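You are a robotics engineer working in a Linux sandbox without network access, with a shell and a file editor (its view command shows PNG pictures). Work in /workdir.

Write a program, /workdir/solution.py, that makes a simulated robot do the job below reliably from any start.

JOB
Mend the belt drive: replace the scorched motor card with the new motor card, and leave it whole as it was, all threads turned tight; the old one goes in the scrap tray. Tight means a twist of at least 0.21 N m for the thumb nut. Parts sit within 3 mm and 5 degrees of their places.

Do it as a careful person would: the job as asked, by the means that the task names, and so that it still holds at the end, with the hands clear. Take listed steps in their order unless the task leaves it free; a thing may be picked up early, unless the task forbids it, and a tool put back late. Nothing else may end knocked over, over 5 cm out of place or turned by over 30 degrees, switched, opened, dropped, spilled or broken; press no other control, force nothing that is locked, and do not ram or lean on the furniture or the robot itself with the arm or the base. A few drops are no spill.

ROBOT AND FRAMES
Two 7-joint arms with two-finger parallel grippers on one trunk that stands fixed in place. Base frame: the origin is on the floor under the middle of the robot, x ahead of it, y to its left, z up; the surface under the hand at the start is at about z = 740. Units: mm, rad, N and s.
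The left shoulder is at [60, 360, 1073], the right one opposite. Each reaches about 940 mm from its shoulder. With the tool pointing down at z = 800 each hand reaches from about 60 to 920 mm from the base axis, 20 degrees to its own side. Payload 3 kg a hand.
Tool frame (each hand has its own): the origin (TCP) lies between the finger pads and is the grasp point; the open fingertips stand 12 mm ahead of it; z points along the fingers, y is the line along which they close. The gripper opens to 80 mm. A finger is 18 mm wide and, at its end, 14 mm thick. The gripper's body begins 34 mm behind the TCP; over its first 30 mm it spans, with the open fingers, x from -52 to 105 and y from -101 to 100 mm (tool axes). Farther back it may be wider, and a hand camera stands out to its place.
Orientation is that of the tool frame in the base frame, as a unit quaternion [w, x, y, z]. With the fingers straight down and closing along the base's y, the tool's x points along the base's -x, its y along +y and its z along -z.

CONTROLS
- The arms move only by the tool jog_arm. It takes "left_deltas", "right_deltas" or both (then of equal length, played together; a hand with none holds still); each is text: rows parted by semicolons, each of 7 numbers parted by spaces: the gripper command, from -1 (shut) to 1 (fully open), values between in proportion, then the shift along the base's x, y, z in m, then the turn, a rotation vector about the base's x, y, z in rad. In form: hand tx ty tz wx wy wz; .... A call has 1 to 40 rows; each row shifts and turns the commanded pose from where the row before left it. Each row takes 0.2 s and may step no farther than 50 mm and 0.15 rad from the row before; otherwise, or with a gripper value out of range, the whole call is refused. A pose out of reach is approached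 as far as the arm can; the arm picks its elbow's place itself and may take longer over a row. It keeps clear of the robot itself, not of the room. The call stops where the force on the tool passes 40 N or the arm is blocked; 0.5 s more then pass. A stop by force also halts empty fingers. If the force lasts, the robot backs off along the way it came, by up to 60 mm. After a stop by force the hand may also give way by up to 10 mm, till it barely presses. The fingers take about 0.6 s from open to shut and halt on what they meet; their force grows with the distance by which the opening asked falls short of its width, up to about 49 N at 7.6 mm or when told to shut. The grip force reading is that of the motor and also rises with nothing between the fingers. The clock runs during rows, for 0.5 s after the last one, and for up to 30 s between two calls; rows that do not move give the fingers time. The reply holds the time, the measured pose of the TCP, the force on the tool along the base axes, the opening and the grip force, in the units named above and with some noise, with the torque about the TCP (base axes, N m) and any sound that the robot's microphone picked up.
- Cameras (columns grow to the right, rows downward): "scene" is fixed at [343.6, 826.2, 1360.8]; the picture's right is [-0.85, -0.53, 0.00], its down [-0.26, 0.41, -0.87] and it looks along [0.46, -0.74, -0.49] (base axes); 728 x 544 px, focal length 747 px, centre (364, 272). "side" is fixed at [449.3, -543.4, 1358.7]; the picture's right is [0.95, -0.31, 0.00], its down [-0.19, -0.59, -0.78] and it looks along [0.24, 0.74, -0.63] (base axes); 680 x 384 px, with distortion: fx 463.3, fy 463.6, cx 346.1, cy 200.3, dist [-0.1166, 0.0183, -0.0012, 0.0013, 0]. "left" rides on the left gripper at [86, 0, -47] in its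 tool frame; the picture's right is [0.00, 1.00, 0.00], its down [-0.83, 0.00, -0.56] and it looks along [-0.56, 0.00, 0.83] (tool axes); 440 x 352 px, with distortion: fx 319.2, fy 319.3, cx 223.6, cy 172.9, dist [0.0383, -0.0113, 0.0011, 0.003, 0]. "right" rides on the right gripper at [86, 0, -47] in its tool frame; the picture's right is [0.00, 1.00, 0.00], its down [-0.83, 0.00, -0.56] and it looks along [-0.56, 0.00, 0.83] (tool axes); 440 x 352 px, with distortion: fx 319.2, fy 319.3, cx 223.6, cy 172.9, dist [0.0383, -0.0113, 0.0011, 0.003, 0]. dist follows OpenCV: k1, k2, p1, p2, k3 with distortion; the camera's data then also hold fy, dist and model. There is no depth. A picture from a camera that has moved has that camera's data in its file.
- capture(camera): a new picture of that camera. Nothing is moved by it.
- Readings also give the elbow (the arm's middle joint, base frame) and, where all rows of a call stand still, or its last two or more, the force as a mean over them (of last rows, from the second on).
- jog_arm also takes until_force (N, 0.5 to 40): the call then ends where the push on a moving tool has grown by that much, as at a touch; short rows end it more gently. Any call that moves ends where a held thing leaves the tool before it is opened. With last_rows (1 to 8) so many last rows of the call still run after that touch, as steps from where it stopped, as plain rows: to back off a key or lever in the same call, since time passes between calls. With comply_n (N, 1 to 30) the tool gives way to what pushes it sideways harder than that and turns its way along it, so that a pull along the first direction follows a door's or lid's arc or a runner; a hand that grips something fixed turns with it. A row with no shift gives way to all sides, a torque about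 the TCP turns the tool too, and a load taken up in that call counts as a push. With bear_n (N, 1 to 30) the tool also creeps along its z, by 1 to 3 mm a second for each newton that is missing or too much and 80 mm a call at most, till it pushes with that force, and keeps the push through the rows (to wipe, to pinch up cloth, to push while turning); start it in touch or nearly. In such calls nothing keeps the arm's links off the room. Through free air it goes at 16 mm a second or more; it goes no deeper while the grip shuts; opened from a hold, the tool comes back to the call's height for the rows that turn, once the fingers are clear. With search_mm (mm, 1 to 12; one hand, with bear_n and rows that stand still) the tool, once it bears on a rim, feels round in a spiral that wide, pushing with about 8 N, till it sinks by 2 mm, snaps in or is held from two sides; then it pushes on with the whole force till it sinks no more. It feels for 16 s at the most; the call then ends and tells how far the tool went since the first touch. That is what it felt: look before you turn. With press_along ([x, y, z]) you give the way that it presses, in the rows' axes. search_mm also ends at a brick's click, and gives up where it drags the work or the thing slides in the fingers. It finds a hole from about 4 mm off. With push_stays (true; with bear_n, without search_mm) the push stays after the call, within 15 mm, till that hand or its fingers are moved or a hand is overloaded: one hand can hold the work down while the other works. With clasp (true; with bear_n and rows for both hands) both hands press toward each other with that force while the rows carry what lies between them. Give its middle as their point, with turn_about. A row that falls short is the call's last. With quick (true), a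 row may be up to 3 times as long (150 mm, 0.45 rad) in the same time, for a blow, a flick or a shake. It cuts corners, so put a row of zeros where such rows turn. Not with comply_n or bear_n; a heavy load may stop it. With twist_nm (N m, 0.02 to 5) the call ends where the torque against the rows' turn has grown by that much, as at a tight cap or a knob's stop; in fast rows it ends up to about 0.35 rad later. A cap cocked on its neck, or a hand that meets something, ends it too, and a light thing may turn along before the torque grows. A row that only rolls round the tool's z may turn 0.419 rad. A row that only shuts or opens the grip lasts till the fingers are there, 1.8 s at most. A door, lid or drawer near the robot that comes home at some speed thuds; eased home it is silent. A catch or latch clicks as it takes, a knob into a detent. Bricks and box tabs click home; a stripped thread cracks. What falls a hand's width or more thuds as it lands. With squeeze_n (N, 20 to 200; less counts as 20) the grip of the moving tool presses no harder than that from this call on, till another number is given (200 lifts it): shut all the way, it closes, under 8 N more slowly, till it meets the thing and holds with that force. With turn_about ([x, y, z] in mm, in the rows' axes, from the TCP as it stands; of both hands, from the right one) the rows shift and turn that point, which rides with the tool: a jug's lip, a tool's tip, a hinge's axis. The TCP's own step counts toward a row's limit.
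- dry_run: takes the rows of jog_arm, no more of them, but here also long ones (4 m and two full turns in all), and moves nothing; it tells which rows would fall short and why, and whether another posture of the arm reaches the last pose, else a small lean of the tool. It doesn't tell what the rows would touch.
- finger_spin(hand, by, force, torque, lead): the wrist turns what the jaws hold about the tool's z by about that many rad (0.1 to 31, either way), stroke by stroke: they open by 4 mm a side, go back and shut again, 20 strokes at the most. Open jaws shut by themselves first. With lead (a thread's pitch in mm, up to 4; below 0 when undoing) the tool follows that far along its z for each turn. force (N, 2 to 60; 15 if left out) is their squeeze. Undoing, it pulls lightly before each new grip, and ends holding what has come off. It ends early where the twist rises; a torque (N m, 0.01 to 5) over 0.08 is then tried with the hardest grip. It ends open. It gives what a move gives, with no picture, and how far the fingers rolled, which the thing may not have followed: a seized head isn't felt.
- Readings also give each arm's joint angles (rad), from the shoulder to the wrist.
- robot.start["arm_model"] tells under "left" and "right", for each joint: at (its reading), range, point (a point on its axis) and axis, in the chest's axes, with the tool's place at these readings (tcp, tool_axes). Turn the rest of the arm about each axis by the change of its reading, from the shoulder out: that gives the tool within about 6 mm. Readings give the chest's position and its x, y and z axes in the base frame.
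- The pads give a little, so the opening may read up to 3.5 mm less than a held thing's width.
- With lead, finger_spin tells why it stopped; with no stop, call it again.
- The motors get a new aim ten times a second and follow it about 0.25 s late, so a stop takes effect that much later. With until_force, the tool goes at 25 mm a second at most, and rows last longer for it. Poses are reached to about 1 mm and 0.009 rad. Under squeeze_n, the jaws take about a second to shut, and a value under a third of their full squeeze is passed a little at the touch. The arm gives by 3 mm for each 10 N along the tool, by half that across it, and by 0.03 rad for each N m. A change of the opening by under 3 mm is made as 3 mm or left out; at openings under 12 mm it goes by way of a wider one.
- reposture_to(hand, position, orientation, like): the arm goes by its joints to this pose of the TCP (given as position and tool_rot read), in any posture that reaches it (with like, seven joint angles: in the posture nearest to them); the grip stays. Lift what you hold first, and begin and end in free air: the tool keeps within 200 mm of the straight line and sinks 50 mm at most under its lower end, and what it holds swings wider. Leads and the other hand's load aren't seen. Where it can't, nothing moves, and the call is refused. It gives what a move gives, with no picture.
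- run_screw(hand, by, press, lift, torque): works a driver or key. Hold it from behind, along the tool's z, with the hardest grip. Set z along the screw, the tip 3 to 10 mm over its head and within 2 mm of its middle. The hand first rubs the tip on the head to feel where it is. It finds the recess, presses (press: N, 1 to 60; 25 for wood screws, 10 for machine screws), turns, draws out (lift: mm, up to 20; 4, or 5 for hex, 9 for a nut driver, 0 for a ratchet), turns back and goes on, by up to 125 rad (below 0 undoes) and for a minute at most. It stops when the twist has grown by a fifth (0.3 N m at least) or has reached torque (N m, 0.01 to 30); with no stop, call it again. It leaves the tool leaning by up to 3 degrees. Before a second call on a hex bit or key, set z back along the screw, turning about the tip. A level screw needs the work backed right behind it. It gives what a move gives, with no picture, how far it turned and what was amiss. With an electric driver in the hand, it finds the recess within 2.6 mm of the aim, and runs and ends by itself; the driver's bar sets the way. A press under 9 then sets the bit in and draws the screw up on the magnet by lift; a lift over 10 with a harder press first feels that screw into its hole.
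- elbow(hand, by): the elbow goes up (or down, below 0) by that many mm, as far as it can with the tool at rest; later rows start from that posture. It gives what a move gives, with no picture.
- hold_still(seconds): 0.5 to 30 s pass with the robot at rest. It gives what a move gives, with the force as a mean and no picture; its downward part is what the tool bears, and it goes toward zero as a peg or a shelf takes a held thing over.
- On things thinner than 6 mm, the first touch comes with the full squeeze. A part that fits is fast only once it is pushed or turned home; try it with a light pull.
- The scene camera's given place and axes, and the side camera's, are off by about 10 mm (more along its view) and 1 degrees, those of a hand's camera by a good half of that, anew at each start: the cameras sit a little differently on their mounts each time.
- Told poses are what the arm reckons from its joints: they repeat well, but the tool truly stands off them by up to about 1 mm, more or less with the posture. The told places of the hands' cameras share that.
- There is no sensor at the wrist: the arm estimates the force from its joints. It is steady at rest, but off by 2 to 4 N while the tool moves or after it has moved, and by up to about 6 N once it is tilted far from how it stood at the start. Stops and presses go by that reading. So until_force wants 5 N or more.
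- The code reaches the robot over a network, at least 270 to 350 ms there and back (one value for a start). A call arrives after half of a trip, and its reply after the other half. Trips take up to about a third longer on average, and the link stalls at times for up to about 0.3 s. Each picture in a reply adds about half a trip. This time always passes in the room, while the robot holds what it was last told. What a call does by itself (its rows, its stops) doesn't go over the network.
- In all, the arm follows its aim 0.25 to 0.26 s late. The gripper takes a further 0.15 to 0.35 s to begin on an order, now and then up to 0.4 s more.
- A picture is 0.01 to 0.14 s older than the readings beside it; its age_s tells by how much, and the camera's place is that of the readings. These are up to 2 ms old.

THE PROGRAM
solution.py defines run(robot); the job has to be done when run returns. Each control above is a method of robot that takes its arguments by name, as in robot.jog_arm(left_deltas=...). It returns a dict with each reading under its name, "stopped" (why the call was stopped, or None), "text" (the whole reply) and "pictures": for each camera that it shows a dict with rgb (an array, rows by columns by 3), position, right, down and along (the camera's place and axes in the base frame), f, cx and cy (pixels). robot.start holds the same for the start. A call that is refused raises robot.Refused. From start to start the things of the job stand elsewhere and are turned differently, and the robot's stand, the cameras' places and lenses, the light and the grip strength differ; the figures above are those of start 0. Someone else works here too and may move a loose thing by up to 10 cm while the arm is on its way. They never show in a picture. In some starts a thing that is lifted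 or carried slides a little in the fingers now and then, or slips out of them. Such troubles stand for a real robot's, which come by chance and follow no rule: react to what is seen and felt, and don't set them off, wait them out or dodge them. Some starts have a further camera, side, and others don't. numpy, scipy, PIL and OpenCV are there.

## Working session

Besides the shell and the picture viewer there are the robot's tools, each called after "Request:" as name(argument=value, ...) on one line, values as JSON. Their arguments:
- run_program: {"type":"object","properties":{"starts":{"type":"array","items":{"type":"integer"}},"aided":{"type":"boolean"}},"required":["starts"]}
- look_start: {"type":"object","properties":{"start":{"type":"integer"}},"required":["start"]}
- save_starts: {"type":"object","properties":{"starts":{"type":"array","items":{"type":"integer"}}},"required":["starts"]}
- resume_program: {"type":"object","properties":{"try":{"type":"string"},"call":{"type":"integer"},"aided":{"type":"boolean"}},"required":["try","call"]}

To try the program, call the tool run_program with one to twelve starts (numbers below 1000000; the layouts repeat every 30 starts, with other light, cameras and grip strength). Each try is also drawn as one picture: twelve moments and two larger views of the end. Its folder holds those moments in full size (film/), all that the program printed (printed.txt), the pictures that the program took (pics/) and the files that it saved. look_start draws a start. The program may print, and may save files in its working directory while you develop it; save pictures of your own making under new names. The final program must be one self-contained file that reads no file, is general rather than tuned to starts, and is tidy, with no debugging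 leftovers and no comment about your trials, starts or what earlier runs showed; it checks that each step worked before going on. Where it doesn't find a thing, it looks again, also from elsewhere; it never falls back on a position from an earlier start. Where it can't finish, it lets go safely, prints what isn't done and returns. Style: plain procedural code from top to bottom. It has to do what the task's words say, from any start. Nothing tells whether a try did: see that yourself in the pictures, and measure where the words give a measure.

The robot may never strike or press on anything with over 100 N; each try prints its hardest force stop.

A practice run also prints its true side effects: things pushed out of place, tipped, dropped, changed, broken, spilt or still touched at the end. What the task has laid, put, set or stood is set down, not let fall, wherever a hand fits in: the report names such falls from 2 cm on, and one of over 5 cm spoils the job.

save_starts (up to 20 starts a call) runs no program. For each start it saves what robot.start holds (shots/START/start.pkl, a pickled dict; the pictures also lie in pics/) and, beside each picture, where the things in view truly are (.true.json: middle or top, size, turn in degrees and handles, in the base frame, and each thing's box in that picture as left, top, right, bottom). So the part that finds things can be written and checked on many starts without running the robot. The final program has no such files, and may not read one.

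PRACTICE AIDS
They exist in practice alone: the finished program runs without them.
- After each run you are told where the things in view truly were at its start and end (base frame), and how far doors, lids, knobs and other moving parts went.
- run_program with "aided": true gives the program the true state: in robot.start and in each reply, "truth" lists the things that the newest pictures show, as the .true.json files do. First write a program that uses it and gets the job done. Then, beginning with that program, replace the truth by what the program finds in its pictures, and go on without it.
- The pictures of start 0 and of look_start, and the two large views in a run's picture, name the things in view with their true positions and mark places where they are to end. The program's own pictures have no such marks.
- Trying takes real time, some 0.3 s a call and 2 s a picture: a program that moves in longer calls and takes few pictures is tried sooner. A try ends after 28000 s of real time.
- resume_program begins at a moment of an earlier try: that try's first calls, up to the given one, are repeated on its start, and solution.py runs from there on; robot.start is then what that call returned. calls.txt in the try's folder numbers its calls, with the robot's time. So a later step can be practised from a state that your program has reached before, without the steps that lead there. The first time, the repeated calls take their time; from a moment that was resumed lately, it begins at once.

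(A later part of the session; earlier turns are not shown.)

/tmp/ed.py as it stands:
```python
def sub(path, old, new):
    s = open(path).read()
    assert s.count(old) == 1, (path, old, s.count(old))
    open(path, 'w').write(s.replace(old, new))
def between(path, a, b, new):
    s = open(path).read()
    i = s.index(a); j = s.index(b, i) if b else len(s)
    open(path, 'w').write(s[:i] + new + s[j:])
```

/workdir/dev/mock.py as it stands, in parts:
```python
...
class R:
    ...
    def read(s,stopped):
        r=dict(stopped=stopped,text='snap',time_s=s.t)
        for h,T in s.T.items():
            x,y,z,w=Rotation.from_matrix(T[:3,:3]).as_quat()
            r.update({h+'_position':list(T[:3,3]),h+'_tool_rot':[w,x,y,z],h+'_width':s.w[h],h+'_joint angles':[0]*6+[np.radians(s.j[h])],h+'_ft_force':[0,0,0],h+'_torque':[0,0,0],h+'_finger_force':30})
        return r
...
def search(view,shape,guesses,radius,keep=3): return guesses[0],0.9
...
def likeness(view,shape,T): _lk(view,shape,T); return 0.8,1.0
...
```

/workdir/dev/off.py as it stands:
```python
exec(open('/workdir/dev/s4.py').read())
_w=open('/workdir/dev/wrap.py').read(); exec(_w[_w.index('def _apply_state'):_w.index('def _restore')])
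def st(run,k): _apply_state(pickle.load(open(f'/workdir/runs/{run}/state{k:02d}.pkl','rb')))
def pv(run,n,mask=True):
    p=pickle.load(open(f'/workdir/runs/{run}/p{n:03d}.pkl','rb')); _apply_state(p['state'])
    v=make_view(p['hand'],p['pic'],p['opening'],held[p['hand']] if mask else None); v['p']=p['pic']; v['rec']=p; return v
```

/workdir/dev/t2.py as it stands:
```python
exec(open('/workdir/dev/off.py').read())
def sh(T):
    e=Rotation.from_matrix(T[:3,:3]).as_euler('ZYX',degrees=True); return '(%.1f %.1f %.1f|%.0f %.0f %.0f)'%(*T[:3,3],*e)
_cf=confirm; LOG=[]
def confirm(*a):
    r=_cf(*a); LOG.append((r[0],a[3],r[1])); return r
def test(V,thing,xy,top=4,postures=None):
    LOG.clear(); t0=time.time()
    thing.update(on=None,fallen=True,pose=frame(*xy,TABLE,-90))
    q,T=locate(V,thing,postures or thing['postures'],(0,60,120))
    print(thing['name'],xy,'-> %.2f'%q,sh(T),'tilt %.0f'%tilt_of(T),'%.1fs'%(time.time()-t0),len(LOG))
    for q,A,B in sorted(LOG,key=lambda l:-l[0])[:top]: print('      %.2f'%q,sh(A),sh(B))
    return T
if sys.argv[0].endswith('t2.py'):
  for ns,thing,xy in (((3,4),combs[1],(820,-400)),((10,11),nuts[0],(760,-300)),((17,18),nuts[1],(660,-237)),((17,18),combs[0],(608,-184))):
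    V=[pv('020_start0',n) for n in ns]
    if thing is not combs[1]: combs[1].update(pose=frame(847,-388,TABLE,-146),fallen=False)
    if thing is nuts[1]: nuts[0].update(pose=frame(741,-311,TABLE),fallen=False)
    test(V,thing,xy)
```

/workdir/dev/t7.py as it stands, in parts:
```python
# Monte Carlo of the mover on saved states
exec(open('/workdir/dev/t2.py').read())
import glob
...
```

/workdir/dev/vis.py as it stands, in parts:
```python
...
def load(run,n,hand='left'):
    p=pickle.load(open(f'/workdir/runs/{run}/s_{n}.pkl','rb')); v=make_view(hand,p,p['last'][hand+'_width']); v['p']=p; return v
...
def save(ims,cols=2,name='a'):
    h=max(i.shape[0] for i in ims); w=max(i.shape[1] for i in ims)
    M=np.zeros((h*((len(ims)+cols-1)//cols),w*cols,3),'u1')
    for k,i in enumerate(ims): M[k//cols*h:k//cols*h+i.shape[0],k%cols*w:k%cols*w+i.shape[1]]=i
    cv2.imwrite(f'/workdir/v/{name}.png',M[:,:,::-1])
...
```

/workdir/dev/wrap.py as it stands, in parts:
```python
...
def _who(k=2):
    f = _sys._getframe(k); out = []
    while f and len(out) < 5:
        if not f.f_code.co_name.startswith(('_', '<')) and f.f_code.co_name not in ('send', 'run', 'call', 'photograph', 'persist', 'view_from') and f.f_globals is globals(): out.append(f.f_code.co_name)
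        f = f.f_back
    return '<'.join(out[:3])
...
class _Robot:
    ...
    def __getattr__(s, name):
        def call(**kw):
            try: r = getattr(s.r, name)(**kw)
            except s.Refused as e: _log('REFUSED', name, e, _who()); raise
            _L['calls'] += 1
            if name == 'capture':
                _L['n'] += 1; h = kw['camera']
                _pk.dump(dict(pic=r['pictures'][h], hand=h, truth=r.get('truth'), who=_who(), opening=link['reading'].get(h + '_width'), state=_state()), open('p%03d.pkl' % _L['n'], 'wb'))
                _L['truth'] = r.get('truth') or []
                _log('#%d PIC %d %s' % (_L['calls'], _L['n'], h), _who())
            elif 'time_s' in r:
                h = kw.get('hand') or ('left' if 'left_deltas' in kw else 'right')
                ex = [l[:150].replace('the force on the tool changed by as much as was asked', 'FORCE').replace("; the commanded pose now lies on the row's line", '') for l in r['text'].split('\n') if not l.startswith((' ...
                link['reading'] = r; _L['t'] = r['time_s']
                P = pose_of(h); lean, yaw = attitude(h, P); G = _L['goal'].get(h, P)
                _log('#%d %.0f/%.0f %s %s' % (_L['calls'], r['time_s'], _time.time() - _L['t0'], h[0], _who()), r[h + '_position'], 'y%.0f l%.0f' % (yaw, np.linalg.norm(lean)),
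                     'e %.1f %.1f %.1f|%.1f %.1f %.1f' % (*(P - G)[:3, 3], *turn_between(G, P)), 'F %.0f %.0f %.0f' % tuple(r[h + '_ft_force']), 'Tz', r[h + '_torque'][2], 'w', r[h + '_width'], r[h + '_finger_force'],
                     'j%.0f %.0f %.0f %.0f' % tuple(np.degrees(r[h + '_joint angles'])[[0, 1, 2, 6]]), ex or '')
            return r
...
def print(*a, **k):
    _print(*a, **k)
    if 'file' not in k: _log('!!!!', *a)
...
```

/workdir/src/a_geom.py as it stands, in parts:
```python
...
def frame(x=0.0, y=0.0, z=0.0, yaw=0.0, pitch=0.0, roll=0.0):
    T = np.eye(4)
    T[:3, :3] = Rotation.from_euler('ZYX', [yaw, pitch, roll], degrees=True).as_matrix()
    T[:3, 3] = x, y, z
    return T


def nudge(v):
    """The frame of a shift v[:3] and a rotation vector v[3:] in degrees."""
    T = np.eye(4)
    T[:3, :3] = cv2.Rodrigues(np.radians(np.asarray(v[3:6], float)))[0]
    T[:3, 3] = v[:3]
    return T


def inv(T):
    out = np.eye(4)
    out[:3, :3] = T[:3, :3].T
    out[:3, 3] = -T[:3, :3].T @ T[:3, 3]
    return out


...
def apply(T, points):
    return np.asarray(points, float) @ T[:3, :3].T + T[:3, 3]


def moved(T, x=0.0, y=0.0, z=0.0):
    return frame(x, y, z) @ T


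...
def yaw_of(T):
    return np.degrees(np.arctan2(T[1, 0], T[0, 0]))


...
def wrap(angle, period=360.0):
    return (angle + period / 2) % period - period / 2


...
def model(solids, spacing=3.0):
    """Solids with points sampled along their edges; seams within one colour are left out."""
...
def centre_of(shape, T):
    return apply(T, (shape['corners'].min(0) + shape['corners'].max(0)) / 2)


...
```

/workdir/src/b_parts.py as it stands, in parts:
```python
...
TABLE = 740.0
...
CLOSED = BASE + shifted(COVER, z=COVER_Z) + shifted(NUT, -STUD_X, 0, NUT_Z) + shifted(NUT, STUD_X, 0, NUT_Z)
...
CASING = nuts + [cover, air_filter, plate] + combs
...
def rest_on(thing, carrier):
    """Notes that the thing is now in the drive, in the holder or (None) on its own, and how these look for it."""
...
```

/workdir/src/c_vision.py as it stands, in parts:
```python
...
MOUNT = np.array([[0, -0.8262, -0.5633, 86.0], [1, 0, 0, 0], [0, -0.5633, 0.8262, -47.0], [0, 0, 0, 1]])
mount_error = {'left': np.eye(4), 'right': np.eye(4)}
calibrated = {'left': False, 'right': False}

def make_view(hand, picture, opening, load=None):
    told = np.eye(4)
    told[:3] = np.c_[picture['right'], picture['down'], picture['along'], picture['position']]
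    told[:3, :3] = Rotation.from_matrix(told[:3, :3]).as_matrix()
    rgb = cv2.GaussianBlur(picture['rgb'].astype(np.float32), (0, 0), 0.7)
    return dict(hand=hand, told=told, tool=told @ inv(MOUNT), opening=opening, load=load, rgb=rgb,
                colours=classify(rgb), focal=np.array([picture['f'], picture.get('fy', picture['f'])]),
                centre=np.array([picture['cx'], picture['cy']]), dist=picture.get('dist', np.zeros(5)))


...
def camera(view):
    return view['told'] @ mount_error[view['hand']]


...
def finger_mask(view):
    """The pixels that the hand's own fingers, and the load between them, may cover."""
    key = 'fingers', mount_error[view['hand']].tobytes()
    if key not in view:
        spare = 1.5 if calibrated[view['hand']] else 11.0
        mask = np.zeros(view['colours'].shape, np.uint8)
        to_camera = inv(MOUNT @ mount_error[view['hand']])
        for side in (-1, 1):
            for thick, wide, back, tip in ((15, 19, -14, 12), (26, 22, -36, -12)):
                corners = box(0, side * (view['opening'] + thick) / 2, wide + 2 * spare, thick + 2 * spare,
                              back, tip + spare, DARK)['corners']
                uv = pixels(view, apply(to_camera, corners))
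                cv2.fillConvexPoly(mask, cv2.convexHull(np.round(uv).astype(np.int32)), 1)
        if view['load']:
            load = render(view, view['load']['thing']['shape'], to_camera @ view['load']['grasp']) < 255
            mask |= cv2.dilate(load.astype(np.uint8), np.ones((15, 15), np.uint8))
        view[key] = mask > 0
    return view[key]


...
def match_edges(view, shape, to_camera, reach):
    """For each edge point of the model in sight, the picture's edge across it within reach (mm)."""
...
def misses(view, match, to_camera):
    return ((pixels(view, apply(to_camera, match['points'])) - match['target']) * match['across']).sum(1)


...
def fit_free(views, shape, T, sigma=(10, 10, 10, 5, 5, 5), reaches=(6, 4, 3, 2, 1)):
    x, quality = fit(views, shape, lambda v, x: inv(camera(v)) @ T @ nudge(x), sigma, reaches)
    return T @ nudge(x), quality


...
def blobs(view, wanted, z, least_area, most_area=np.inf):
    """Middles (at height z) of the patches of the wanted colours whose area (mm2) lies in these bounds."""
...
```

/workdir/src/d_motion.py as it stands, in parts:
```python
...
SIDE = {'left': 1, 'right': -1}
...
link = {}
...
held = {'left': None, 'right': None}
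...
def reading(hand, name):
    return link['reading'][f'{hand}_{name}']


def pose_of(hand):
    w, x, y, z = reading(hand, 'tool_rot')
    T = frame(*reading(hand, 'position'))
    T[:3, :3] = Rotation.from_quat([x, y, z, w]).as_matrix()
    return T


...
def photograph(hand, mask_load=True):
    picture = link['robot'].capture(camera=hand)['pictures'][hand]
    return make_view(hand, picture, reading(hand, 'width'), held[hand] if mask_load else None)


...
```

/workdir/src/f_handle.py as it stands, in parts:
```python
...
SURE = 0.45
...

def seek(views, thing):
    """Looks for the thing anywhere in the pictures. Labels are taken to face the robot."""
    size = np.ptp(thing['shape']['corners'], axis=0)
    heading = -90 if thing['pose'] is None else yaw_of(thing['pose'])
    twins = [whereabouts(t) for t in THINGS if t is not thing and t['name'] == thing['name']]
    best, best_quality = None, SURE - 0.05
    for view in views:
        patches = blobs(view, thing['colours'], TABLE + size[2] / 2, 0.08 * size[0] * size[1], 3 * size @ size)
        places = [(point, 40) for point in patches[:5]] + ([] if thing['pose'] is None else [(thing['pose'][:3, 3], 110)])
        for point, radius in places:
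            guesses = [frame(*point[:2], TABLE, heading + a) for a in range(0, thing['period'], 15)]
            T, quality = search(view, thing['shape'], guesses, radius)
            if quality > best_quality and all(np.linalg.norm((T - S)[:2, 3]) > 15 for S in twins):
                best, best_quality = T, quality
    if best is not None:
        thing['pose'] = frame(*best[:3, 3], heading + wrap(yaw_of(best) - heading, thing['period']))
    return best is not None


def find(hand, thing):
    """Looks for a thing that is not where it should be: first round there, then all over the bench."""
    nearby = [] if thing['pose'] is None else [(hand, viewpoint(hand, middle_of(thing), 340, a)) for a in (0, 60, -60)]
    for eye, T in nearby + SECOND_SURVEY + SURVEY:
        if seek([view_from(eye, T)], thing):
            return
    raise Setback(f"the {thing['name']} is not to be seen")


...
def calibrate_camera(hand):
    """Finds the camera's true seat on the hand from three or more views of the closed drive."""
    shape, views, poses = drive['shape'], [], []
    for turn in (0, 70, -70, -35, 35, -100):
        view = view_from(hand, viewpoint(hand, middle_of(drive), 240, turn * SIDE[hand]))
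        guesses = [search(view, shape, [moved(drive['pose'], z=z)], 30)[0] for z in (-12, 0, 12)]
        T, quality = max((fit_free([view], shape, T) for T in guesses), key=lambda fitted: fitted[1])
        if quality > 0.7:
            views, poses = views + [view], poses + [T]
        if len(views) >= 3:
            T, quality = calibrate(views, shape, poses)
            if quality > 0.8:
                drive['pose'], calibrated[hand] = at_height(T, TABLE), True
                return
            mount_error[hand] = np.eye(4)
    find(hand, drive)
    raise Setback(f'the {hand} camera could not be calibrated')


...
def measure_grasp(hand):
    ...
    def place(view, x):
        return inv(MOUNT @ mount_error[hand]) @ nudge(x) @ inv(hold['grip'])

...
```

View /workdir/v/a.png

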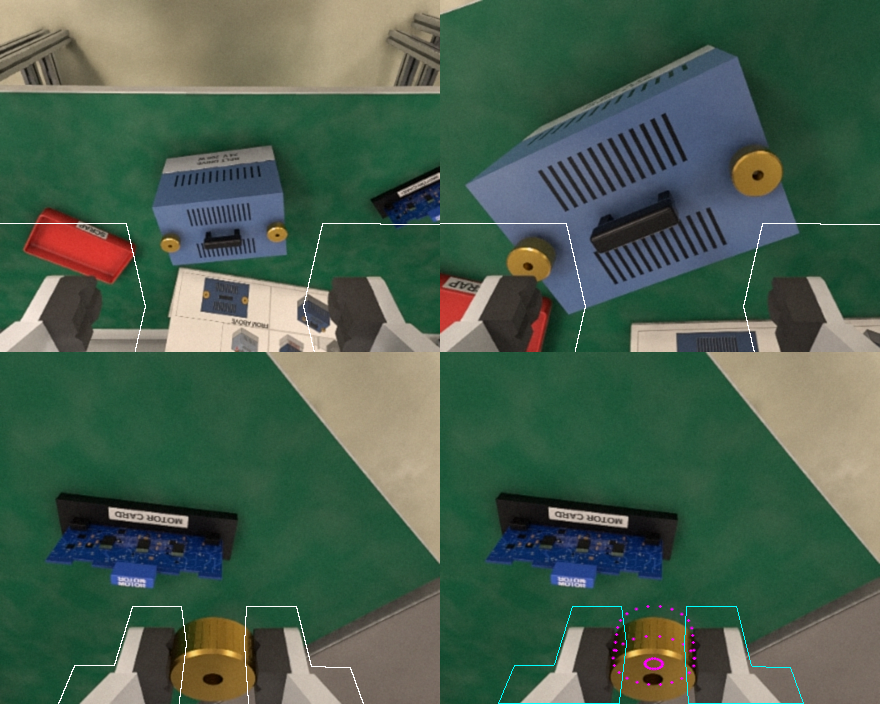

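```bash
cd /workdir; cat > /tmp/a2.py <<'EOF'
exec(open('/workdir/dev/off.py').read())
import re
def joint(run, freef=True):
    log=open(f'/workdir/runs/{run}/log.txt').read().split('\n')
    ns=[int(l.split()[2]) for l in log if ' PIC ' in l and 'left' in l and ('calibrate_camera' in l or 'carry_drive' in l) and 'find' not in l][-6:]
    last=[int(l.split()[2]) for l in log if ' PIC ' in l and 'measure_grasp' in l][0]
    V=[pv(run,n) for n in ns]; pv(run,last); M0=mount_error['left'].copy(); rest_on(cover,drive)
    for t in CASING: t['on']=drive
    shape=model(CLOSED); Ts=[]; VV=[]
    for v in V:
        t=[t for t in v['rec']['truth'] if 'chassis' in t['name']]
        if not t: continue
        t=t[0]; T,q=fit_free([v],shape,frame(*t['centre'][:2],TABLE,t['yaw']))
        if q>0.7: Ts.append(T); VV.append(v); print('  d %.0f'%np.linalg.norm(camera(v)[:3,3]-T[:3,3]-[0,0,130]),T[:3,3]-[*t['centre'][:2],TABLE],'%.2f'%q, end='')
    print()
    print(run,'M0',M0[:3,3], 'f',VV[0]['focal'],VV[0]['centre'],VV[0]['dist'])
    # per view free pose + common focal scale
    for s in (0.94,0.97,1.0,1.03,1.06):
        tot=[]
        for v,T in zip(VV,Ts):
            w=dict(v,focal=v['focal']*s); C=camera(v); p=centre_of(shape,T); S=moved(T,*(C[:3,2]*((p-C[:3,3])@C[:3,2])*(s-1)))
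            S,q=fit_free([w],shape,S,(30,30,30,5,5,5),(3,2,1.5,1)); m=match_edges(w,shape,inv(camera(w))@S,1); r=misses(w,m,inv(camera(w))@S); tot.append(np.sqrt(np.mean(np.minimum(r*r,1))))
        print('   scale',s,'rms %.3f'%np.mean(tot),end='')
    print()
for r in ('022_start57','022_start56','022_start58','022_start44'): joint(r)
EOF
python /tmp/a2.py; grep -h "grasp thumb nut" runs/02[12]*/log.txt | awk '{print $4,$5,$6,$7}' | head -0; for r in runs/02[12]*; do echo -n "$r $(grep -m1 'calibrate (' $r/log.txt | cut -c14-50) "; grep -m2 "grasp air filter\|grasp fan plate" $r/log.txt | cut -c9-70 | tr '\n' ' '; echo; done
```

```text
  d 210 [-0.42 -0.27 -0.16] 0.98  d 201 [-0.41 -0.35 -0.06] 0.96  d 215 [-0.55  0.03  0.21] 0.95  d 191 [-0.71 -0.1  -0.  ] 0.97  d 121 [-0.38 -0.2   0.05] 0.87  d 208 [ 0.3  -0.68 -0.13] 0.96
022_start57 M0 [  3.85  -1.64 -23.96] f [319.2 319.3] [223.6 172.9] [ 0.04 -0.01  0.    0.    0.  ]
   scale 0.94 rms 0.505   scale 0.97 rms 0.424   scale 1.0 rms 0.339   scale 1.03 rms 0.385   scale 1.06 rms 0.459
  d 201 [-0.47  0.04  0.18] 0.98  d 201 [-0.47 -0.16 -0.04] 0.93  d 199 [-0.49  0.04 -0.04] 0.89  d 183 [-0.45  0.46  0.23] 0.98  d 113 [-0.4   0.6   0.42] 0.87  d 200 [-0.09  0.12  0.17] 0.97
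022_start56 M0 [ 1.79 -1.08 -5.92] f [319.2 319.3] [223.6 172.9] [ 0.04 -0.01  0.    0.    0.  ]
   scale 0.94 rms 0.478   scale 0.97 rms 0.432   scale 1.0 rms 0.348   scale 1.03 rms 0.398   scale 1.06 rms 0.462
runs/021_start36 (-6.4 -2.1 -8.5|-1.0 -0.7 0.0) (668.4  air filter [-0.77  0.24 -0.13  0.21 -1.44 -0.35] ['0.95', '0.  air filter [-0.64  0.2  -0.03  0.21 -0.95 -0.45] ['0.83', '0. 
runs/021_start40 (-4.6 -3.7 -5.8|-0.4 -0.2 0.2) (767.3  air filter [-0.51  0.27  0.62  0.05 -1.08 -0.1 ] ['0.70', '0.  air filter [-0.38  0.25  0.37  0.09 -1.64 -0.11] ['0.84', '0. 
runs/021_start43 (1.7 0.6 -10.2|-0.8 0.2 0.3) (768.4 1  air filter [-0.06  0.44 -0.81  0.08 -1.42 -0.52] ['0.85', '0.  air filter [-0.13  0.45 -0.69  0.08 -1.31 -0.44] ['0.91', '0. 
runs/021_start44 (-0.6 6.4 -10.3|0.3 0.2 0.1) (755.7 1  air filter [ 0.93 -0.12 -0.04 -0.07 -1.4  -0.08] ['0.65', '0.  air filter [ 0.94 -0.18  0.06  0.06 -1.19 -0.19] ['0.81', '0. 
runs/021_start45 (2.7 -3.2 2.8|0.5 -0.3 0.6) (729.8 11  air filter [ 0.53 -0.33  0.05 -0.33 -0.41  0.34] ['0.61', '0.  air filter [ 0.72 -0.24 -0.29  0.03 -1.29 -0.04] ['0.87', '0. 
runs/021_start46 (0.6 0.5 3.3|-0.1 -0.1 0.3) (714.8 14  air filter [-0.9   0.15  0.38  0.04 -1.41  0.01] ['0.95', '0.  air filter [-0.77  0.09  0.3  -0.04 -1.5  -0.03] ['0.83', '0. 
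runs/021_start47 (0.8 -0.3 1.0|-0.5 -0.1 0.1) (759.0 6  air filter [-1.    0.17 -0.13 -0.23 -1.3   0.25] ['0.95', '0.  air filter [-0.99  0.14 -0.04 -0.21 -1.13  0.15] ['0.98', '0. 
runs/021_start48 (-7.0 -3.8 5.6|-0.2 -0.5 0.1) (742.8  
runs/021_start49 (-1.3 -1.9 4.1|1.1 -0.5 0.2) (767.3 5  air filter [ 0.13  0.51 -0.51  0.09 -1.27 -0.07] ['0.75', '0.  air filter [ 0.24  0.44 -0.34  0.07 -0.8  -0.1 ] ['0.74', '0. 
runs/021_start50 (2.8 -8.1 2.6|0.2 0.8 -0.1) (742.6 12  air filter [ 0.28  0.19 -0.1  -0.14 -1.27 -0.18] ['0.98', '0.  air filter [ 0.32  0.22 -0.08  0.03 -1.29 -0.02] ['0.91', '0. 
runs/021_start53 (-0.2 1.8 -3.7|1.1 0.3 0.6) (690.5 12  air filter [ 0.7  -0.02 -0.14 -0.11 -1.35 -0.02] ['0.89', '0.  air filter [ 0.83 -0.06 -0.21 -0.18 -1.25 -0.12] ['0.99', '0. 
runs/021_start54 (7.2 5.7 8.5|-0.5 -0.1 -0.4) (688.0 6  air filter [-0.51  0.06  0.22  0.05 -1.2  -0.57] ['0.86', '0.  air filter [-0.65  0.09  1.14 -0.21  1.46 -0.48] ['0.70', '0. 
runs/022_start36 (-4.8 -2.3 -8.5|-0.1 -1.1 -0.0) (668.  air filter [ 0.6  -0.26 -1.16 -0.17 -1.65  0.12] ['0.81', '0.  air filter [ 0.68 -0.22 -1.29 -0.15 -1.85  0.07] ['0.83', '0. 
runs/022_start43 (1.3 0.5 -10.2|-0.8 0.3 0.3) (768.2 1  air filter [-0.37 -0.29 -0.68 -0.04 -1.48  0.09] ['0.98', '0.  air filter [-0.31 -0.35 -0.62 -0.02 -1.28 -0.  ] ['0.94', '0. 
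runs/022_start44 (-0.8 6.3 -10.5|0.4 0.2 0.0) (755.7 1  air filter [ 0.12 -0.41  0.29  0.01 -0.62  0.39] ['0.80', '0.  air filter [ 0.08 -0.45  0.31 -0.14 -0.66  0.34] ['0.92', '0. 
runs/022_start47 (0.7 -0.0 0.8|-0.5 -0.1 0.1) (759.0 6  air filter [-0.18  0.29  0.33 -0.13 -1.23 -0.23] ['0.79', '0.  air filter [ 0.05  0.52  0.19  0.09 -1.3  -0.23] ['0.82', '0. 
runs/022_start48 (-9.2 -3.9 5.8|-1.2 -0.0 0.1) (742.7   air filter [ 1.22 -0.03 -0.28  0.14 -1.52 -0.05] ['0.77', '0.  air filter [ 1.31 -0.15 -0.34  0.11 -1.59  0.14] ['0.77', '0. 
runs/022_start49 (-2.0 -1.8 4.3|0.8 -0.4 0.2) (767.6 4  air filter [-0.33  0.31  0.04  0.05 -0.37  0.08] ['0.74', '0.  air filter [-0.67  0.3   1.39 -0.04  2.51  0.08] ['0.92', '0. 
runs/022_start55 (-3.8 3.2 4.0|-0.0 -0.0 0.1) (728.9 7  air filter [ 0.21 -0.12 -0.13  0.1  -1.39 -0.24] ['0.95', '0.  air filter [ 0.41 -0.24 -0.16 -0.03 -1.12 -0.27] ['0.89', '0. 
runs/022_start56 (1.8 -1.1 -5.9|-0.1 0.0 -0.5) (751.5  
runs/022_start57 (3.8 -1.6 -24.0|-0.1 -0.2 -0.1) (711.  air filter [ 5.81  0.09 -8.41 -0.03 -1.21  0.17] ['0.37', '1.  air filter [ 5.97  0.08 -5.76  0.05 -1.14 -0.07] ['0.78', '0. 
runs/022_start58 (0.9 -7.9 -1.6|-0.7 0.1 0.1) (738.5 1 Traceback (most recent call last):
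  File "/tmp/a2.py", line 25, in <module>
    for r in ('022_start57','022_start56','022_start58','022_start44'): joint(r)
                                                                        ~~~~~^^^
  File "/tmp/a2.py", line 6, in joint
    last=[int(l.split()[2]) for l in log if ' PIC ' in l and 'measure_grasp' in l][0]
         ~~~~~~~~~~~~~~~~~~~~~~~~~~~~~~~~~~~~~~~~~~~~~~~~~~~~~~~~~~~~~~~~~~~~~~~~~^^^
IndexError: list index out of range
```

```bash
cd /workdir; cat > /tmp/a3.py <<'EOF'
exec(open('/workdir/dev/off.py').read())
import glob
for f in sorted(glob.glob('/workdir/shots/*/start.pkl'))[:40]:
    s=pickle.load(open(f,'rb')); link['reading']=s
    print(f.split('/')[-2],[np.round((inv(pose_of(h))@make_view(h,s['pictures'][h],80)['told'])[:3,3],1) for h in SIDE], end=' ')
print()
for run,n,pos in (('022_start57',39,[619.9, 492.5, 935.5]),):
    v=pv(run,n); print(v['tool'][:3,3],pos)
EOF
python /tmp/a3.py; grep -B1 "PIC" runs/022_start57/log.txt | grep -A1 "go<" | head -8 | cut -c1-120
```

```text
0 [array([ 85.8,  -0.7, -47.1]), array([ 85.3,   0.2, -47.2])] 1 [array([ 86.2,  -0.3, -47.1]), array([ 84.8,  -0.3, -47. ])] 10 [array([ 85.5,  -0.2, -47.4]), array([ 85.7,   0.4, -47.1])] 1029 [array([ 86. ,   0.1, -47. ]), array([ 86.3,  -0.7, -47. ])] 11 [array([ 85.4,   0.2, -47.1]), array([ 86.2,   0.6, -47.3])] 12 [array([ 85.7,   0.2, -47.1]), array([ 86.3,   0.6, -47.3])] 13 [array([ 85.6,   0.2, -47.1]), array([ 85.6,   0.8, -47.3])] 14 [array([ 85.9,   0.3, -47.1]), array([ 86.5,  -0.1, -47. ])] 15 [array([ 85.4,  -0.5, -47.3]), array([ 84.9,   0.8, -47.2])] 16 [array([ 85.5,  -0.2, -47.2]), array([ 85.6,   0.9, -47.2])] 17 [array([ 85.6,  -0.3, -47.1]), array([ 85.2,   0.3, -47.3])] 18 [array([ 85.5,  -0.2, -47.2]), array([ 85.2,   0.5, -47.5])] 19 [array([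 86.1,   0.3, -46.9]), array([ 86.1,  -0.9, -47.3])] 2 [array([ 85.8,  -0.4, -46.8]), array([ 84.9,   0.5, -47. ])] 20 [array([ 85.6,  -0.3, -47.4]), array([ 85.8,   0.7, -47.2])] 21 [array([ 86. ,   0.6, -46.6]), array([ 86.4,  -0.3, -46.7])] 22 [array([ 85.5,   0. , -47. ]), array([ 85.5,   0.8, -47.2])] 23 [array([ 85.4,  -0.3, -47.1]), array([ 85. ,   0.7, -47.1])] 24 [array([ 86. ,  -0.2, -47.2]), array([ 86.2,  -0.6, -47.1])] 25 [array([ 85.6,  -0.1, -47.3]), array([ 85.1,   0.3, -47.4])] 26 [array([ 86. ,  -0.3, -47.1]), array([ 85.6,  -0.5, -47.4])] 27 [array([ 85.9,  -0.1, -47.1]), array([ 85.4,   0.1, -47.3])] 28 [array([ 85.4,   0.2, -47.4]), array([ 86.2,   0.8, -47.1])] 29 [array([ 86.2,  -0.1, -47.1]), array([ 85.8,  -0.7, -46.9])] 3 [array([ 85.9,  -0.2, -47. ]), array([ 85.3,  -0.3, -47.1])] 4 [array([ 86.2,   0.4, -47.1]), array([ 86.7,  -0.5, -47.1])] 5 [array([ 85.5,  -0.4, -46.9]), array([ 85.4,   0.7, -47. ])] 59 [array([ 85.8,   0.4, -47.1]), array([ 86.6,  -0.4, -47.3])] 6 [array([ 86.2,   0.3, -47. ]), array([ 86.1,  -0.3, -47. ])] 7 [array([ 85.5,   0.1, -47.2]), array([ 85.6,   0.4, -47. ])] 8 [array([ 85.6,  -0.2, -46.9]), array([ 85.4,   0.8, -47. ])] 9 [array([ 85.6,   0.6, -47.5]), array([ 86.2,  -0.4, -47.2])] 
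[624.15 496.07 927.  ] [619.9, 492.5, 935.5]
#2 4/3 r go<travel<survey [470.1, -199.4, 1149.4] y-0 l0 e 0.1 0.6 -0.6|0.0 -0.1 -0.2 F 0 0 0 Tz 0.02 w 80.1 0.1 j16 -21
#3 PIC 1 right survey
--
#5 8/9 l go<travel<survey [469.6, 519.7, 1149.9] y-0 l0 e -0.4 -0.3 -0.1|0.0 0.1 -0.1 F -1 2 -0 Tz 0.02 w 80.1 0.0 j-6 -
#6 PIC 2 left survey
#7 11/13 l go<travel<survey [679.8, 329.6, 1130.0] y0 l15 e -0.2 -0.4 0.0|0.2 -0.2 -0.0 F -1 1 -1 Tz 0.08 w 80.1 0.1 j4 
#8 PIC 3 left survey
#9 14/16 l go<travel<survey [470.6, 151.4, 1150.4] y0 l0 e 0.6 1.4 0.4|-0.1 -0.1 0.2 F -1 -0 -1 Tz 0.0 w 80.1 0.1 j16 -1
```

```bash
cd /workdir; cat > /tmp/a4.py <<'EOF'
exec(open('/workdir/dev/off.py').read())
import glob,re
for d in sorted(glob.glob('/workdir/runs/02[12]*')):
    run=d.split('/')[-1]; L=open(d+'/log.txt').read().split('\n'); out=[]
    for i,l in enumerate(L):
        if 'grasp air filter' in l or 'grasp fan plate' in l or 'grasp cover' in l:
            if ' PIC ' not in L[i-1] or 'left' not in L[i-1]: continue
            n=int(L[i-1].split()[2]); m=re.search(r'\[([-\d., ]+)\]',L[i-2])
            if not m or not L[i-2].startswith('#'): continue
            p=pickle.load(open(f'{d}/p{n:03d}.pkl','rb')); v=make_view('left',p['pic'],80)
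            s=np.array(re.search(r'\[([-\d. ]+)\]',l).group(1).split(),float)
            out.append(np.r_[apply(inv(v['tool']),np.array(m.group(1).split(','),float)),s[:3]])
    if out: o=np.array(out); print(run,len(o),np.round(np.median(o,0),2),np.round(o[:,:3].std(0),2))
EOF
python /tmp/a4.py
```

```text
021_start36 4 [ 0.26 -0.32 -0.04  0.06  0.22 -0.18] [0.19 0.16 0.16]
021_start40 8 [ 0.03 -0.16 -0.06  0.76 -0.1  -0.04] [0.28 0.13 0.25]
021_start43 8 [-0.09  0.36 -0.17  0.16 -0.22 -0.69] [0.18 0.18 0.15]
021_start44 8 [ 0.58 -0.15 -0.29  0.26 -0.18 -0.36] [0.21 0.27 0.19]
021_start45 8 [ 0.19 -0.1  -0.2  -0.08  0.44 -0.65] [0.28 0.28 0.32]
021_start46 12 [ 0.07 -0.49 -0.08  0.    0.14 -0.6 ] [0.22 0.18 0.27]
021_start47 4 [ 0.31  0.41  0.03  0.84 -0.12  0.02] [0.19 0.18 0.2 ]
021_start49 4 [-0.21  0.36  0.17  0.12  0.46 -0.72] [0.16 0.07 0.18]
021_start50 8 [-0.02  0.24 -0.06  0.49  0.14 -0.66] [0.2  0.25 0.28]
021_start53 8 [ 0.24 -0.31  0.05  0.64  0.15 -0.73] [0.36 0.21 0.25]
021_start54 6 [ 0.29 -0.39 -0.13 -0.58  0.06 -0.4 ] [0.08 0.32 0.33]
022_start36 4 [ 0.41 -0.22  0.1   0.56  0.38 -0.98] [0.16 0.13 0.19]
022_start43 4 [ 0.04  0.14 -0.12 -0.76 -0.53 -0.32] [0.13 0.15 0.23]
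022_start44 6 [ 0.7  -0.12 -0.12  0.73 -0.43  0.11] [0.15 0.2  0.23]
022_start47 9 [ 0.32  0.54 -0.12  0.9  -0.19 -0.21] [0.24 0.19 0.55]
022_start48 9 [ 0.5  -0.06 -0.24  1.22 -0.03 -0.34] [0.35 0.23 0.39]
022_start49 8 [-0.17  0.19 -0.06  0.01  0.32 -0.16] [0.29 0.21 0.31]
022_start55 8 [-0.24  0.1  -0.12 -0.08 -0.12 -0.26] [0.13 0.26 0.13]
022_start57 16 [ 6.18  0.04 -8.39  5.98  0.08 -7.62] [0.22 0.15 0.23]
```

```bash
cd /workdir; cat dev/s3.py | head -30; cat > /tmp/p2.py <<'EOF'
exec(open('/tmp/ed.py').read())
sub('src/c_vision.py', 'def make_view(hand, picture, opening, load=None):', 'def make_view(hand, picture, tool, opening, load=None):')
sub('src/c_vision.py', 'tool=told @ inv(MOUNT)', 'tool=tool')
sub('src/c_vision.py', "to_camera = inv(MOUNT @ mount_error[view['hand']])", "to_camera = inv(camera(view)) @ view['tool']")
sub('src/d_motion.py', "make_view(hand, picture, reading(hand, 'width'),", "make_view(hand, picture, pose_of(hand), reading(hand, 'width'),")
sub('src/f_handle.py', "return inv(MOUNT @ mount_error[hand]) @ nudge(x) @ inv(hold['grip'])", "return inv(camera(view)) @ view['tool'] @ nudge(x) @ inv(hold['grip'])")
sub('dev/wrap.py', "who=_who(), opening=", "who=_who(), tool=pose_of(h), opening=")
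sub('dev/off.py', "v=make_view(p['hand'],p['pic'],p['opening'],held[p['hand']] if mask else None);", "v=make_view(p['hand'],p['pic'],p.get('tool'),p['opening'],held[p['hand']] if mask else None); v['tool']=p.get('tool',v['told']@inv(MOUNT));")
between('src/f_handle.py', 'def seek(views, thing):', 'def find(hand', '''def seek(views, thing):
    """Looks for the thing anywhere in the pictures. Labels are taken to face the robot."""
    size = np.ptp(thing['shape']['corners'], axis=0)
    heading = -90 if thing['pose'] is None else yaw_of(thing['pose'])
    best, best_quality = None, SURE - 0.05
    for level, view in product((0, -16, 16), views):  # an uncalibrated camera misjudges the distance
        if level and (best_quality > 0.65 or calibrated[view['hand']]):
            continue
        patches = blobs(view, thing['colours'], TABLE + size[2] / 2, 0.08 * size[0] * size[1], 3 * size @ size)
        places = [(point, 40) for point in patches[:5]] + ([] if thing['pose'] is None else [(thing['pose'][:3, 3], 110)])
        for point, radius in places:
            guesses = [frame(*point[:2], TABLE + level, heading + a) for a in range(0, 180, 15)]
            T, quality = search(view, thing['shape'], guesses, radius)
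            if quality > best_quality:
                best, best_quality = moved(T, *-level * view['told'][:3, 2] / view['told'][2, 2]), quality
    if best is not None:
        thing['pose'] = frame(*best[:3, 3], heading + wrap(yaw_of(best) - heading, 180))
    return best is not None


''')
sub('src/f_handle.py', "for z in (-12, 0, 12)]", "for z in (-24, -12, 0, 12, 24)]")
EOF
python /tmp/p2.py; grep -n "seek(\|find(" src/*.py; grep -n "make_view" dev/*.py | cut -c1-150
```

```text
exec(open('/workdir/dev/s1.py').read())
Mc=model(CLOSED); Mh=model(HOLDER+shifted(CARD,z=5)); Mt=model(TRAY)
def tr(s):
    T={}
    for f in glob.glob(f'/workdir/shots/{s%30}/pics/*.true.json'):
        for t in json.load(open(f))['things']: T[t['name']]=t
    return T
def err(T,t,per=180):
    c=t.get('centre',t.get('top')); return '%5.1f %5.1f %5.1f'%(T[0,3]-c[0],T[1,3]-c[1],wrap(yaw_of(T)-t['yaw'],per)) if T is not None else 'None'
def seek(views,M,cols,z,area,per=180):
    best=None,-1
    for v in views:
        for p in blobs(v,cols,z,area)[:2]:
            T,q=search(v,M,[frame(p[0],p[1],TABLE,a) for a in range(-180,-180+per,15)],40)
            if q>best[1]: best=T,q
    return best
if sys.argv[0].endswith('s3.py'):
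  for s in (31,32,33,34,35,37,38,41,42,51,52,59):
    run=f'013_start{s}'; t=tr(s)
    for h in SIDE: mount_error[h]=np.eye(4); calibrated[h]=False
    V=[lp(run,n) for n in (1,2,3,4)]
    t0=time.time()
    D,q=seek(V,Mc,[STEEL],840,9000); t1=time.time()
    H,qh=seek(V,Mh,[BLUE],780,1500)
    Y,qt=seek(V,Mt,[RED],752,6000)
    print(s,'drive',err(D,t['drive chassis']),'%.2f'%q,'| holder',err(H,t['motor card']),'%.2f'%qh,'| tray',err(Y,t['scrap']),'%.2f'%qt,'%.1fs'%(t1-t0))
    C=[lp(run,n) for n in (5,6,7)]
    Ps=[]
    for v in C:
        P,q=search(v,Mc,[D],30); P,q2=fit_free([v],Mc,P); Ps.append(P); print('   %.2f %.2f'%(q,q2),end='')
src/f_handle.py:22:def seek(views, thing):
src/f_handle.py:42:def find(hand, thing):
src/f_handle.py:46:        if seek([view_from(eye, T)], thing):
src/f_handle.py:57:            find(hand, thing)
src/f_handle.py:82:    find(hand, drive)
src/h_job.py:13:        if not seek(views, thing):
src/h_job.py:14:            find('left', thing)
src/h_job.py:18:        seek(views, thing)
dev/off.py:6:    v=make_view(p['hand'],p['pic'],p.get('tool'),p['opening'],held[p['hand']] if mask else None); v['tool']=p.get('tool',v['told']@inv(MO
dev/s1.py:3:    p=pickle.load(open(f'/workdir/runs/{run}/p{n:03d}.pkl','rb')); v=make_view(p['hand'],p['pic'],p['opening']); v['p']=p['pic']; v['rec']
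dev/vis.py:5:    p=pickle.load(open(f'/workdir/runs/{run}/s_{n}.pkl','rb')); v=make_view(hand,p,p['last'][hand+'_width']); v['p']=p; return v
```

```bash
cd /workdir; head -5 dev/s1.py | cut -c1-250; cat > /tmp/a5.py <<'EOF'
exec(open('/workdir/dev/t2.py').read())
_s=open('/workdir/src/f_handle.py').read(); exec(_s[_s.index('def seek('):_s.index('def find(')])
for run in ['022_start57','022_start56','022_start44','022_start43','022_start36','021_start54','022_start48']:
    V=[pv(run,n) for n in (1,2,3,4)]; tr={t['name']:t for v in V for t in v['rec']['truth']}; out=''; t0=time.time()
    for thing,name in ((drive,'drive chassis'),(holder,[k for k in tr if 'holder' in k or 'motor card' in k][0]),(tray,[k for k in tr if 'scrap' in k][0])):
        thing['pose']=None; ok=seek(V,thing); out+=' | %s '%ok+err(thing['pose'],tr[name])
    print(run,out,'%.1fs'%(time.time()-t0))
EOF
python /tmp/a5.py
```

```text
exec(open('/workdir/dev/vis.py').read())
def lp(run,n):
    p=pickle.load(open(f'/workdir/runs/{run}/p{n:03d}.pkl','rb')); v=make_view(p['hand'],p['pic'],p['opening']); v['p']=p['pic']; v['rec']=p; return v
PAL=np.array([[128,0,128],[0,200,0],[90,130,200],[0,0,255],[255,255,0],[30,30,30],[230,230,230],[255,0,0]],'u1')
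if __name__=='__main__' and sys.argv[0].endswith('s1.py'):
022_start57  | True  24.5 -14.2  89.6 | True  -0.5 -12.4  -0.4 | True  -8.9   5.1   2.3 3.4s
022_start56  | True  -3.6  -0.8   0.2 | True  -9.0  -2.6  -1.7 | True  -4.7  -4.3  -0.3 3.5s
022_start44  | True  -6.9  -4.3   0.0 | True  -5.6  -2.1   0.6 | True   1.4   6.5   0.1 4.1s
022_start43  | True  -2.2  -2.0  -0.3 | True   1.2  -5.8   0.1 | True  -4.7  -5.7  -4.5 3.4s
022_start36  | True   2.5  12.3   0.2 | True   3.6  14.5  -0.4 | True   3.5  -2.0   2.4 3.3s
021_start54  | True -10.1  -4.9   0.4 | True -12.3  -2.4   0.0 | True  11.2  -0.0   0.7 2.5s
022_start48  | True   9.9   3.6  -0.4 | True   7.0   6.8  -1.9 | True   5.9  -0.5  -1.7 3.6s
```

```bash
cd /workdir; cat > /tmp/a6.py <<'EOF'
exec(open('/workdir/dev/t2.py').read())
run='022_start57'; V=[pv(run,n) for n in (1,2,3,4)]; thing=drive; size=np.ptp(thing['shape']['corners'],axis=0); print(size)
ims=[]
for v in V:
  P=blobs(v, thing['colours'], TABLE + size[2] / 2, 0.08 * size[0] * size[1], 3 * size @ size)
  for p in P[:5]:
    for level in (0,-16,16):
        T,q=search(v,thing['shape'],[frame(*p[:2],TABLE+level,-90+a) for a in range(0,180,15)],40)
        print(np.round(p),level,sh(T),'%.2f'%q, np.round(likeness(v,thing['shape'],T),2))
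  ims.append(PAL[v['colours']])
save(ims,2)
EOF
python /tmp/a6.py
```

```text
[182.17 122.   156.  ]
[684.  81. 818.] 0 (736.4 127.4 740.0|9 0 0) 0.59 [0.61 0.29]
[684.  81. 818.] -16 (747.4 137.7 724.0|9 0 0) 0.65 [0.64 0.31]
[684.  81. 818.] 16 (725.5 117.7 756.0|9 0 0) 0.50 [0.59 0.27]
[682. 233. 818.] 0 (737.5 200.8 740.0|10 0 0) 0.63 [0.62 0.31]
[682. 233. 818.] -16 (723.9 155.5 724.0|-80 0 0) 0.69 [0.68 0.3 ]
[682. 233. 818.] 16 (704.9 178.3 756.0|-80 0 0) 0.54 [0.63 0.27]
[724. 159. 818.] 0 (715.9 155.2 740.0|-81 0 0) 0.48 [0.53 0.83]
[724. 159. 818.] -16 (717.2 152.2 724.0|-81 0 0) 0.67 [0.62 0.87]
[724. 159. 818.] 16 (713.7 159.1 756.0|-79 0 0) 0.37 [0.45 0.78]
[713. 147. 818.] 0 (711.6 147.4 740.0|-79 0 0) 0.46 [0.61 1.  ]
[713. 147. 818.] -16 (722.5 149.5 724.0|-81 0 0) 0.85 [0.75 1.  ]
[713. 147. 818.] 16 (696.9 157.2 756.0|-88 0 0) 0.35 [0.4 1. ]
```

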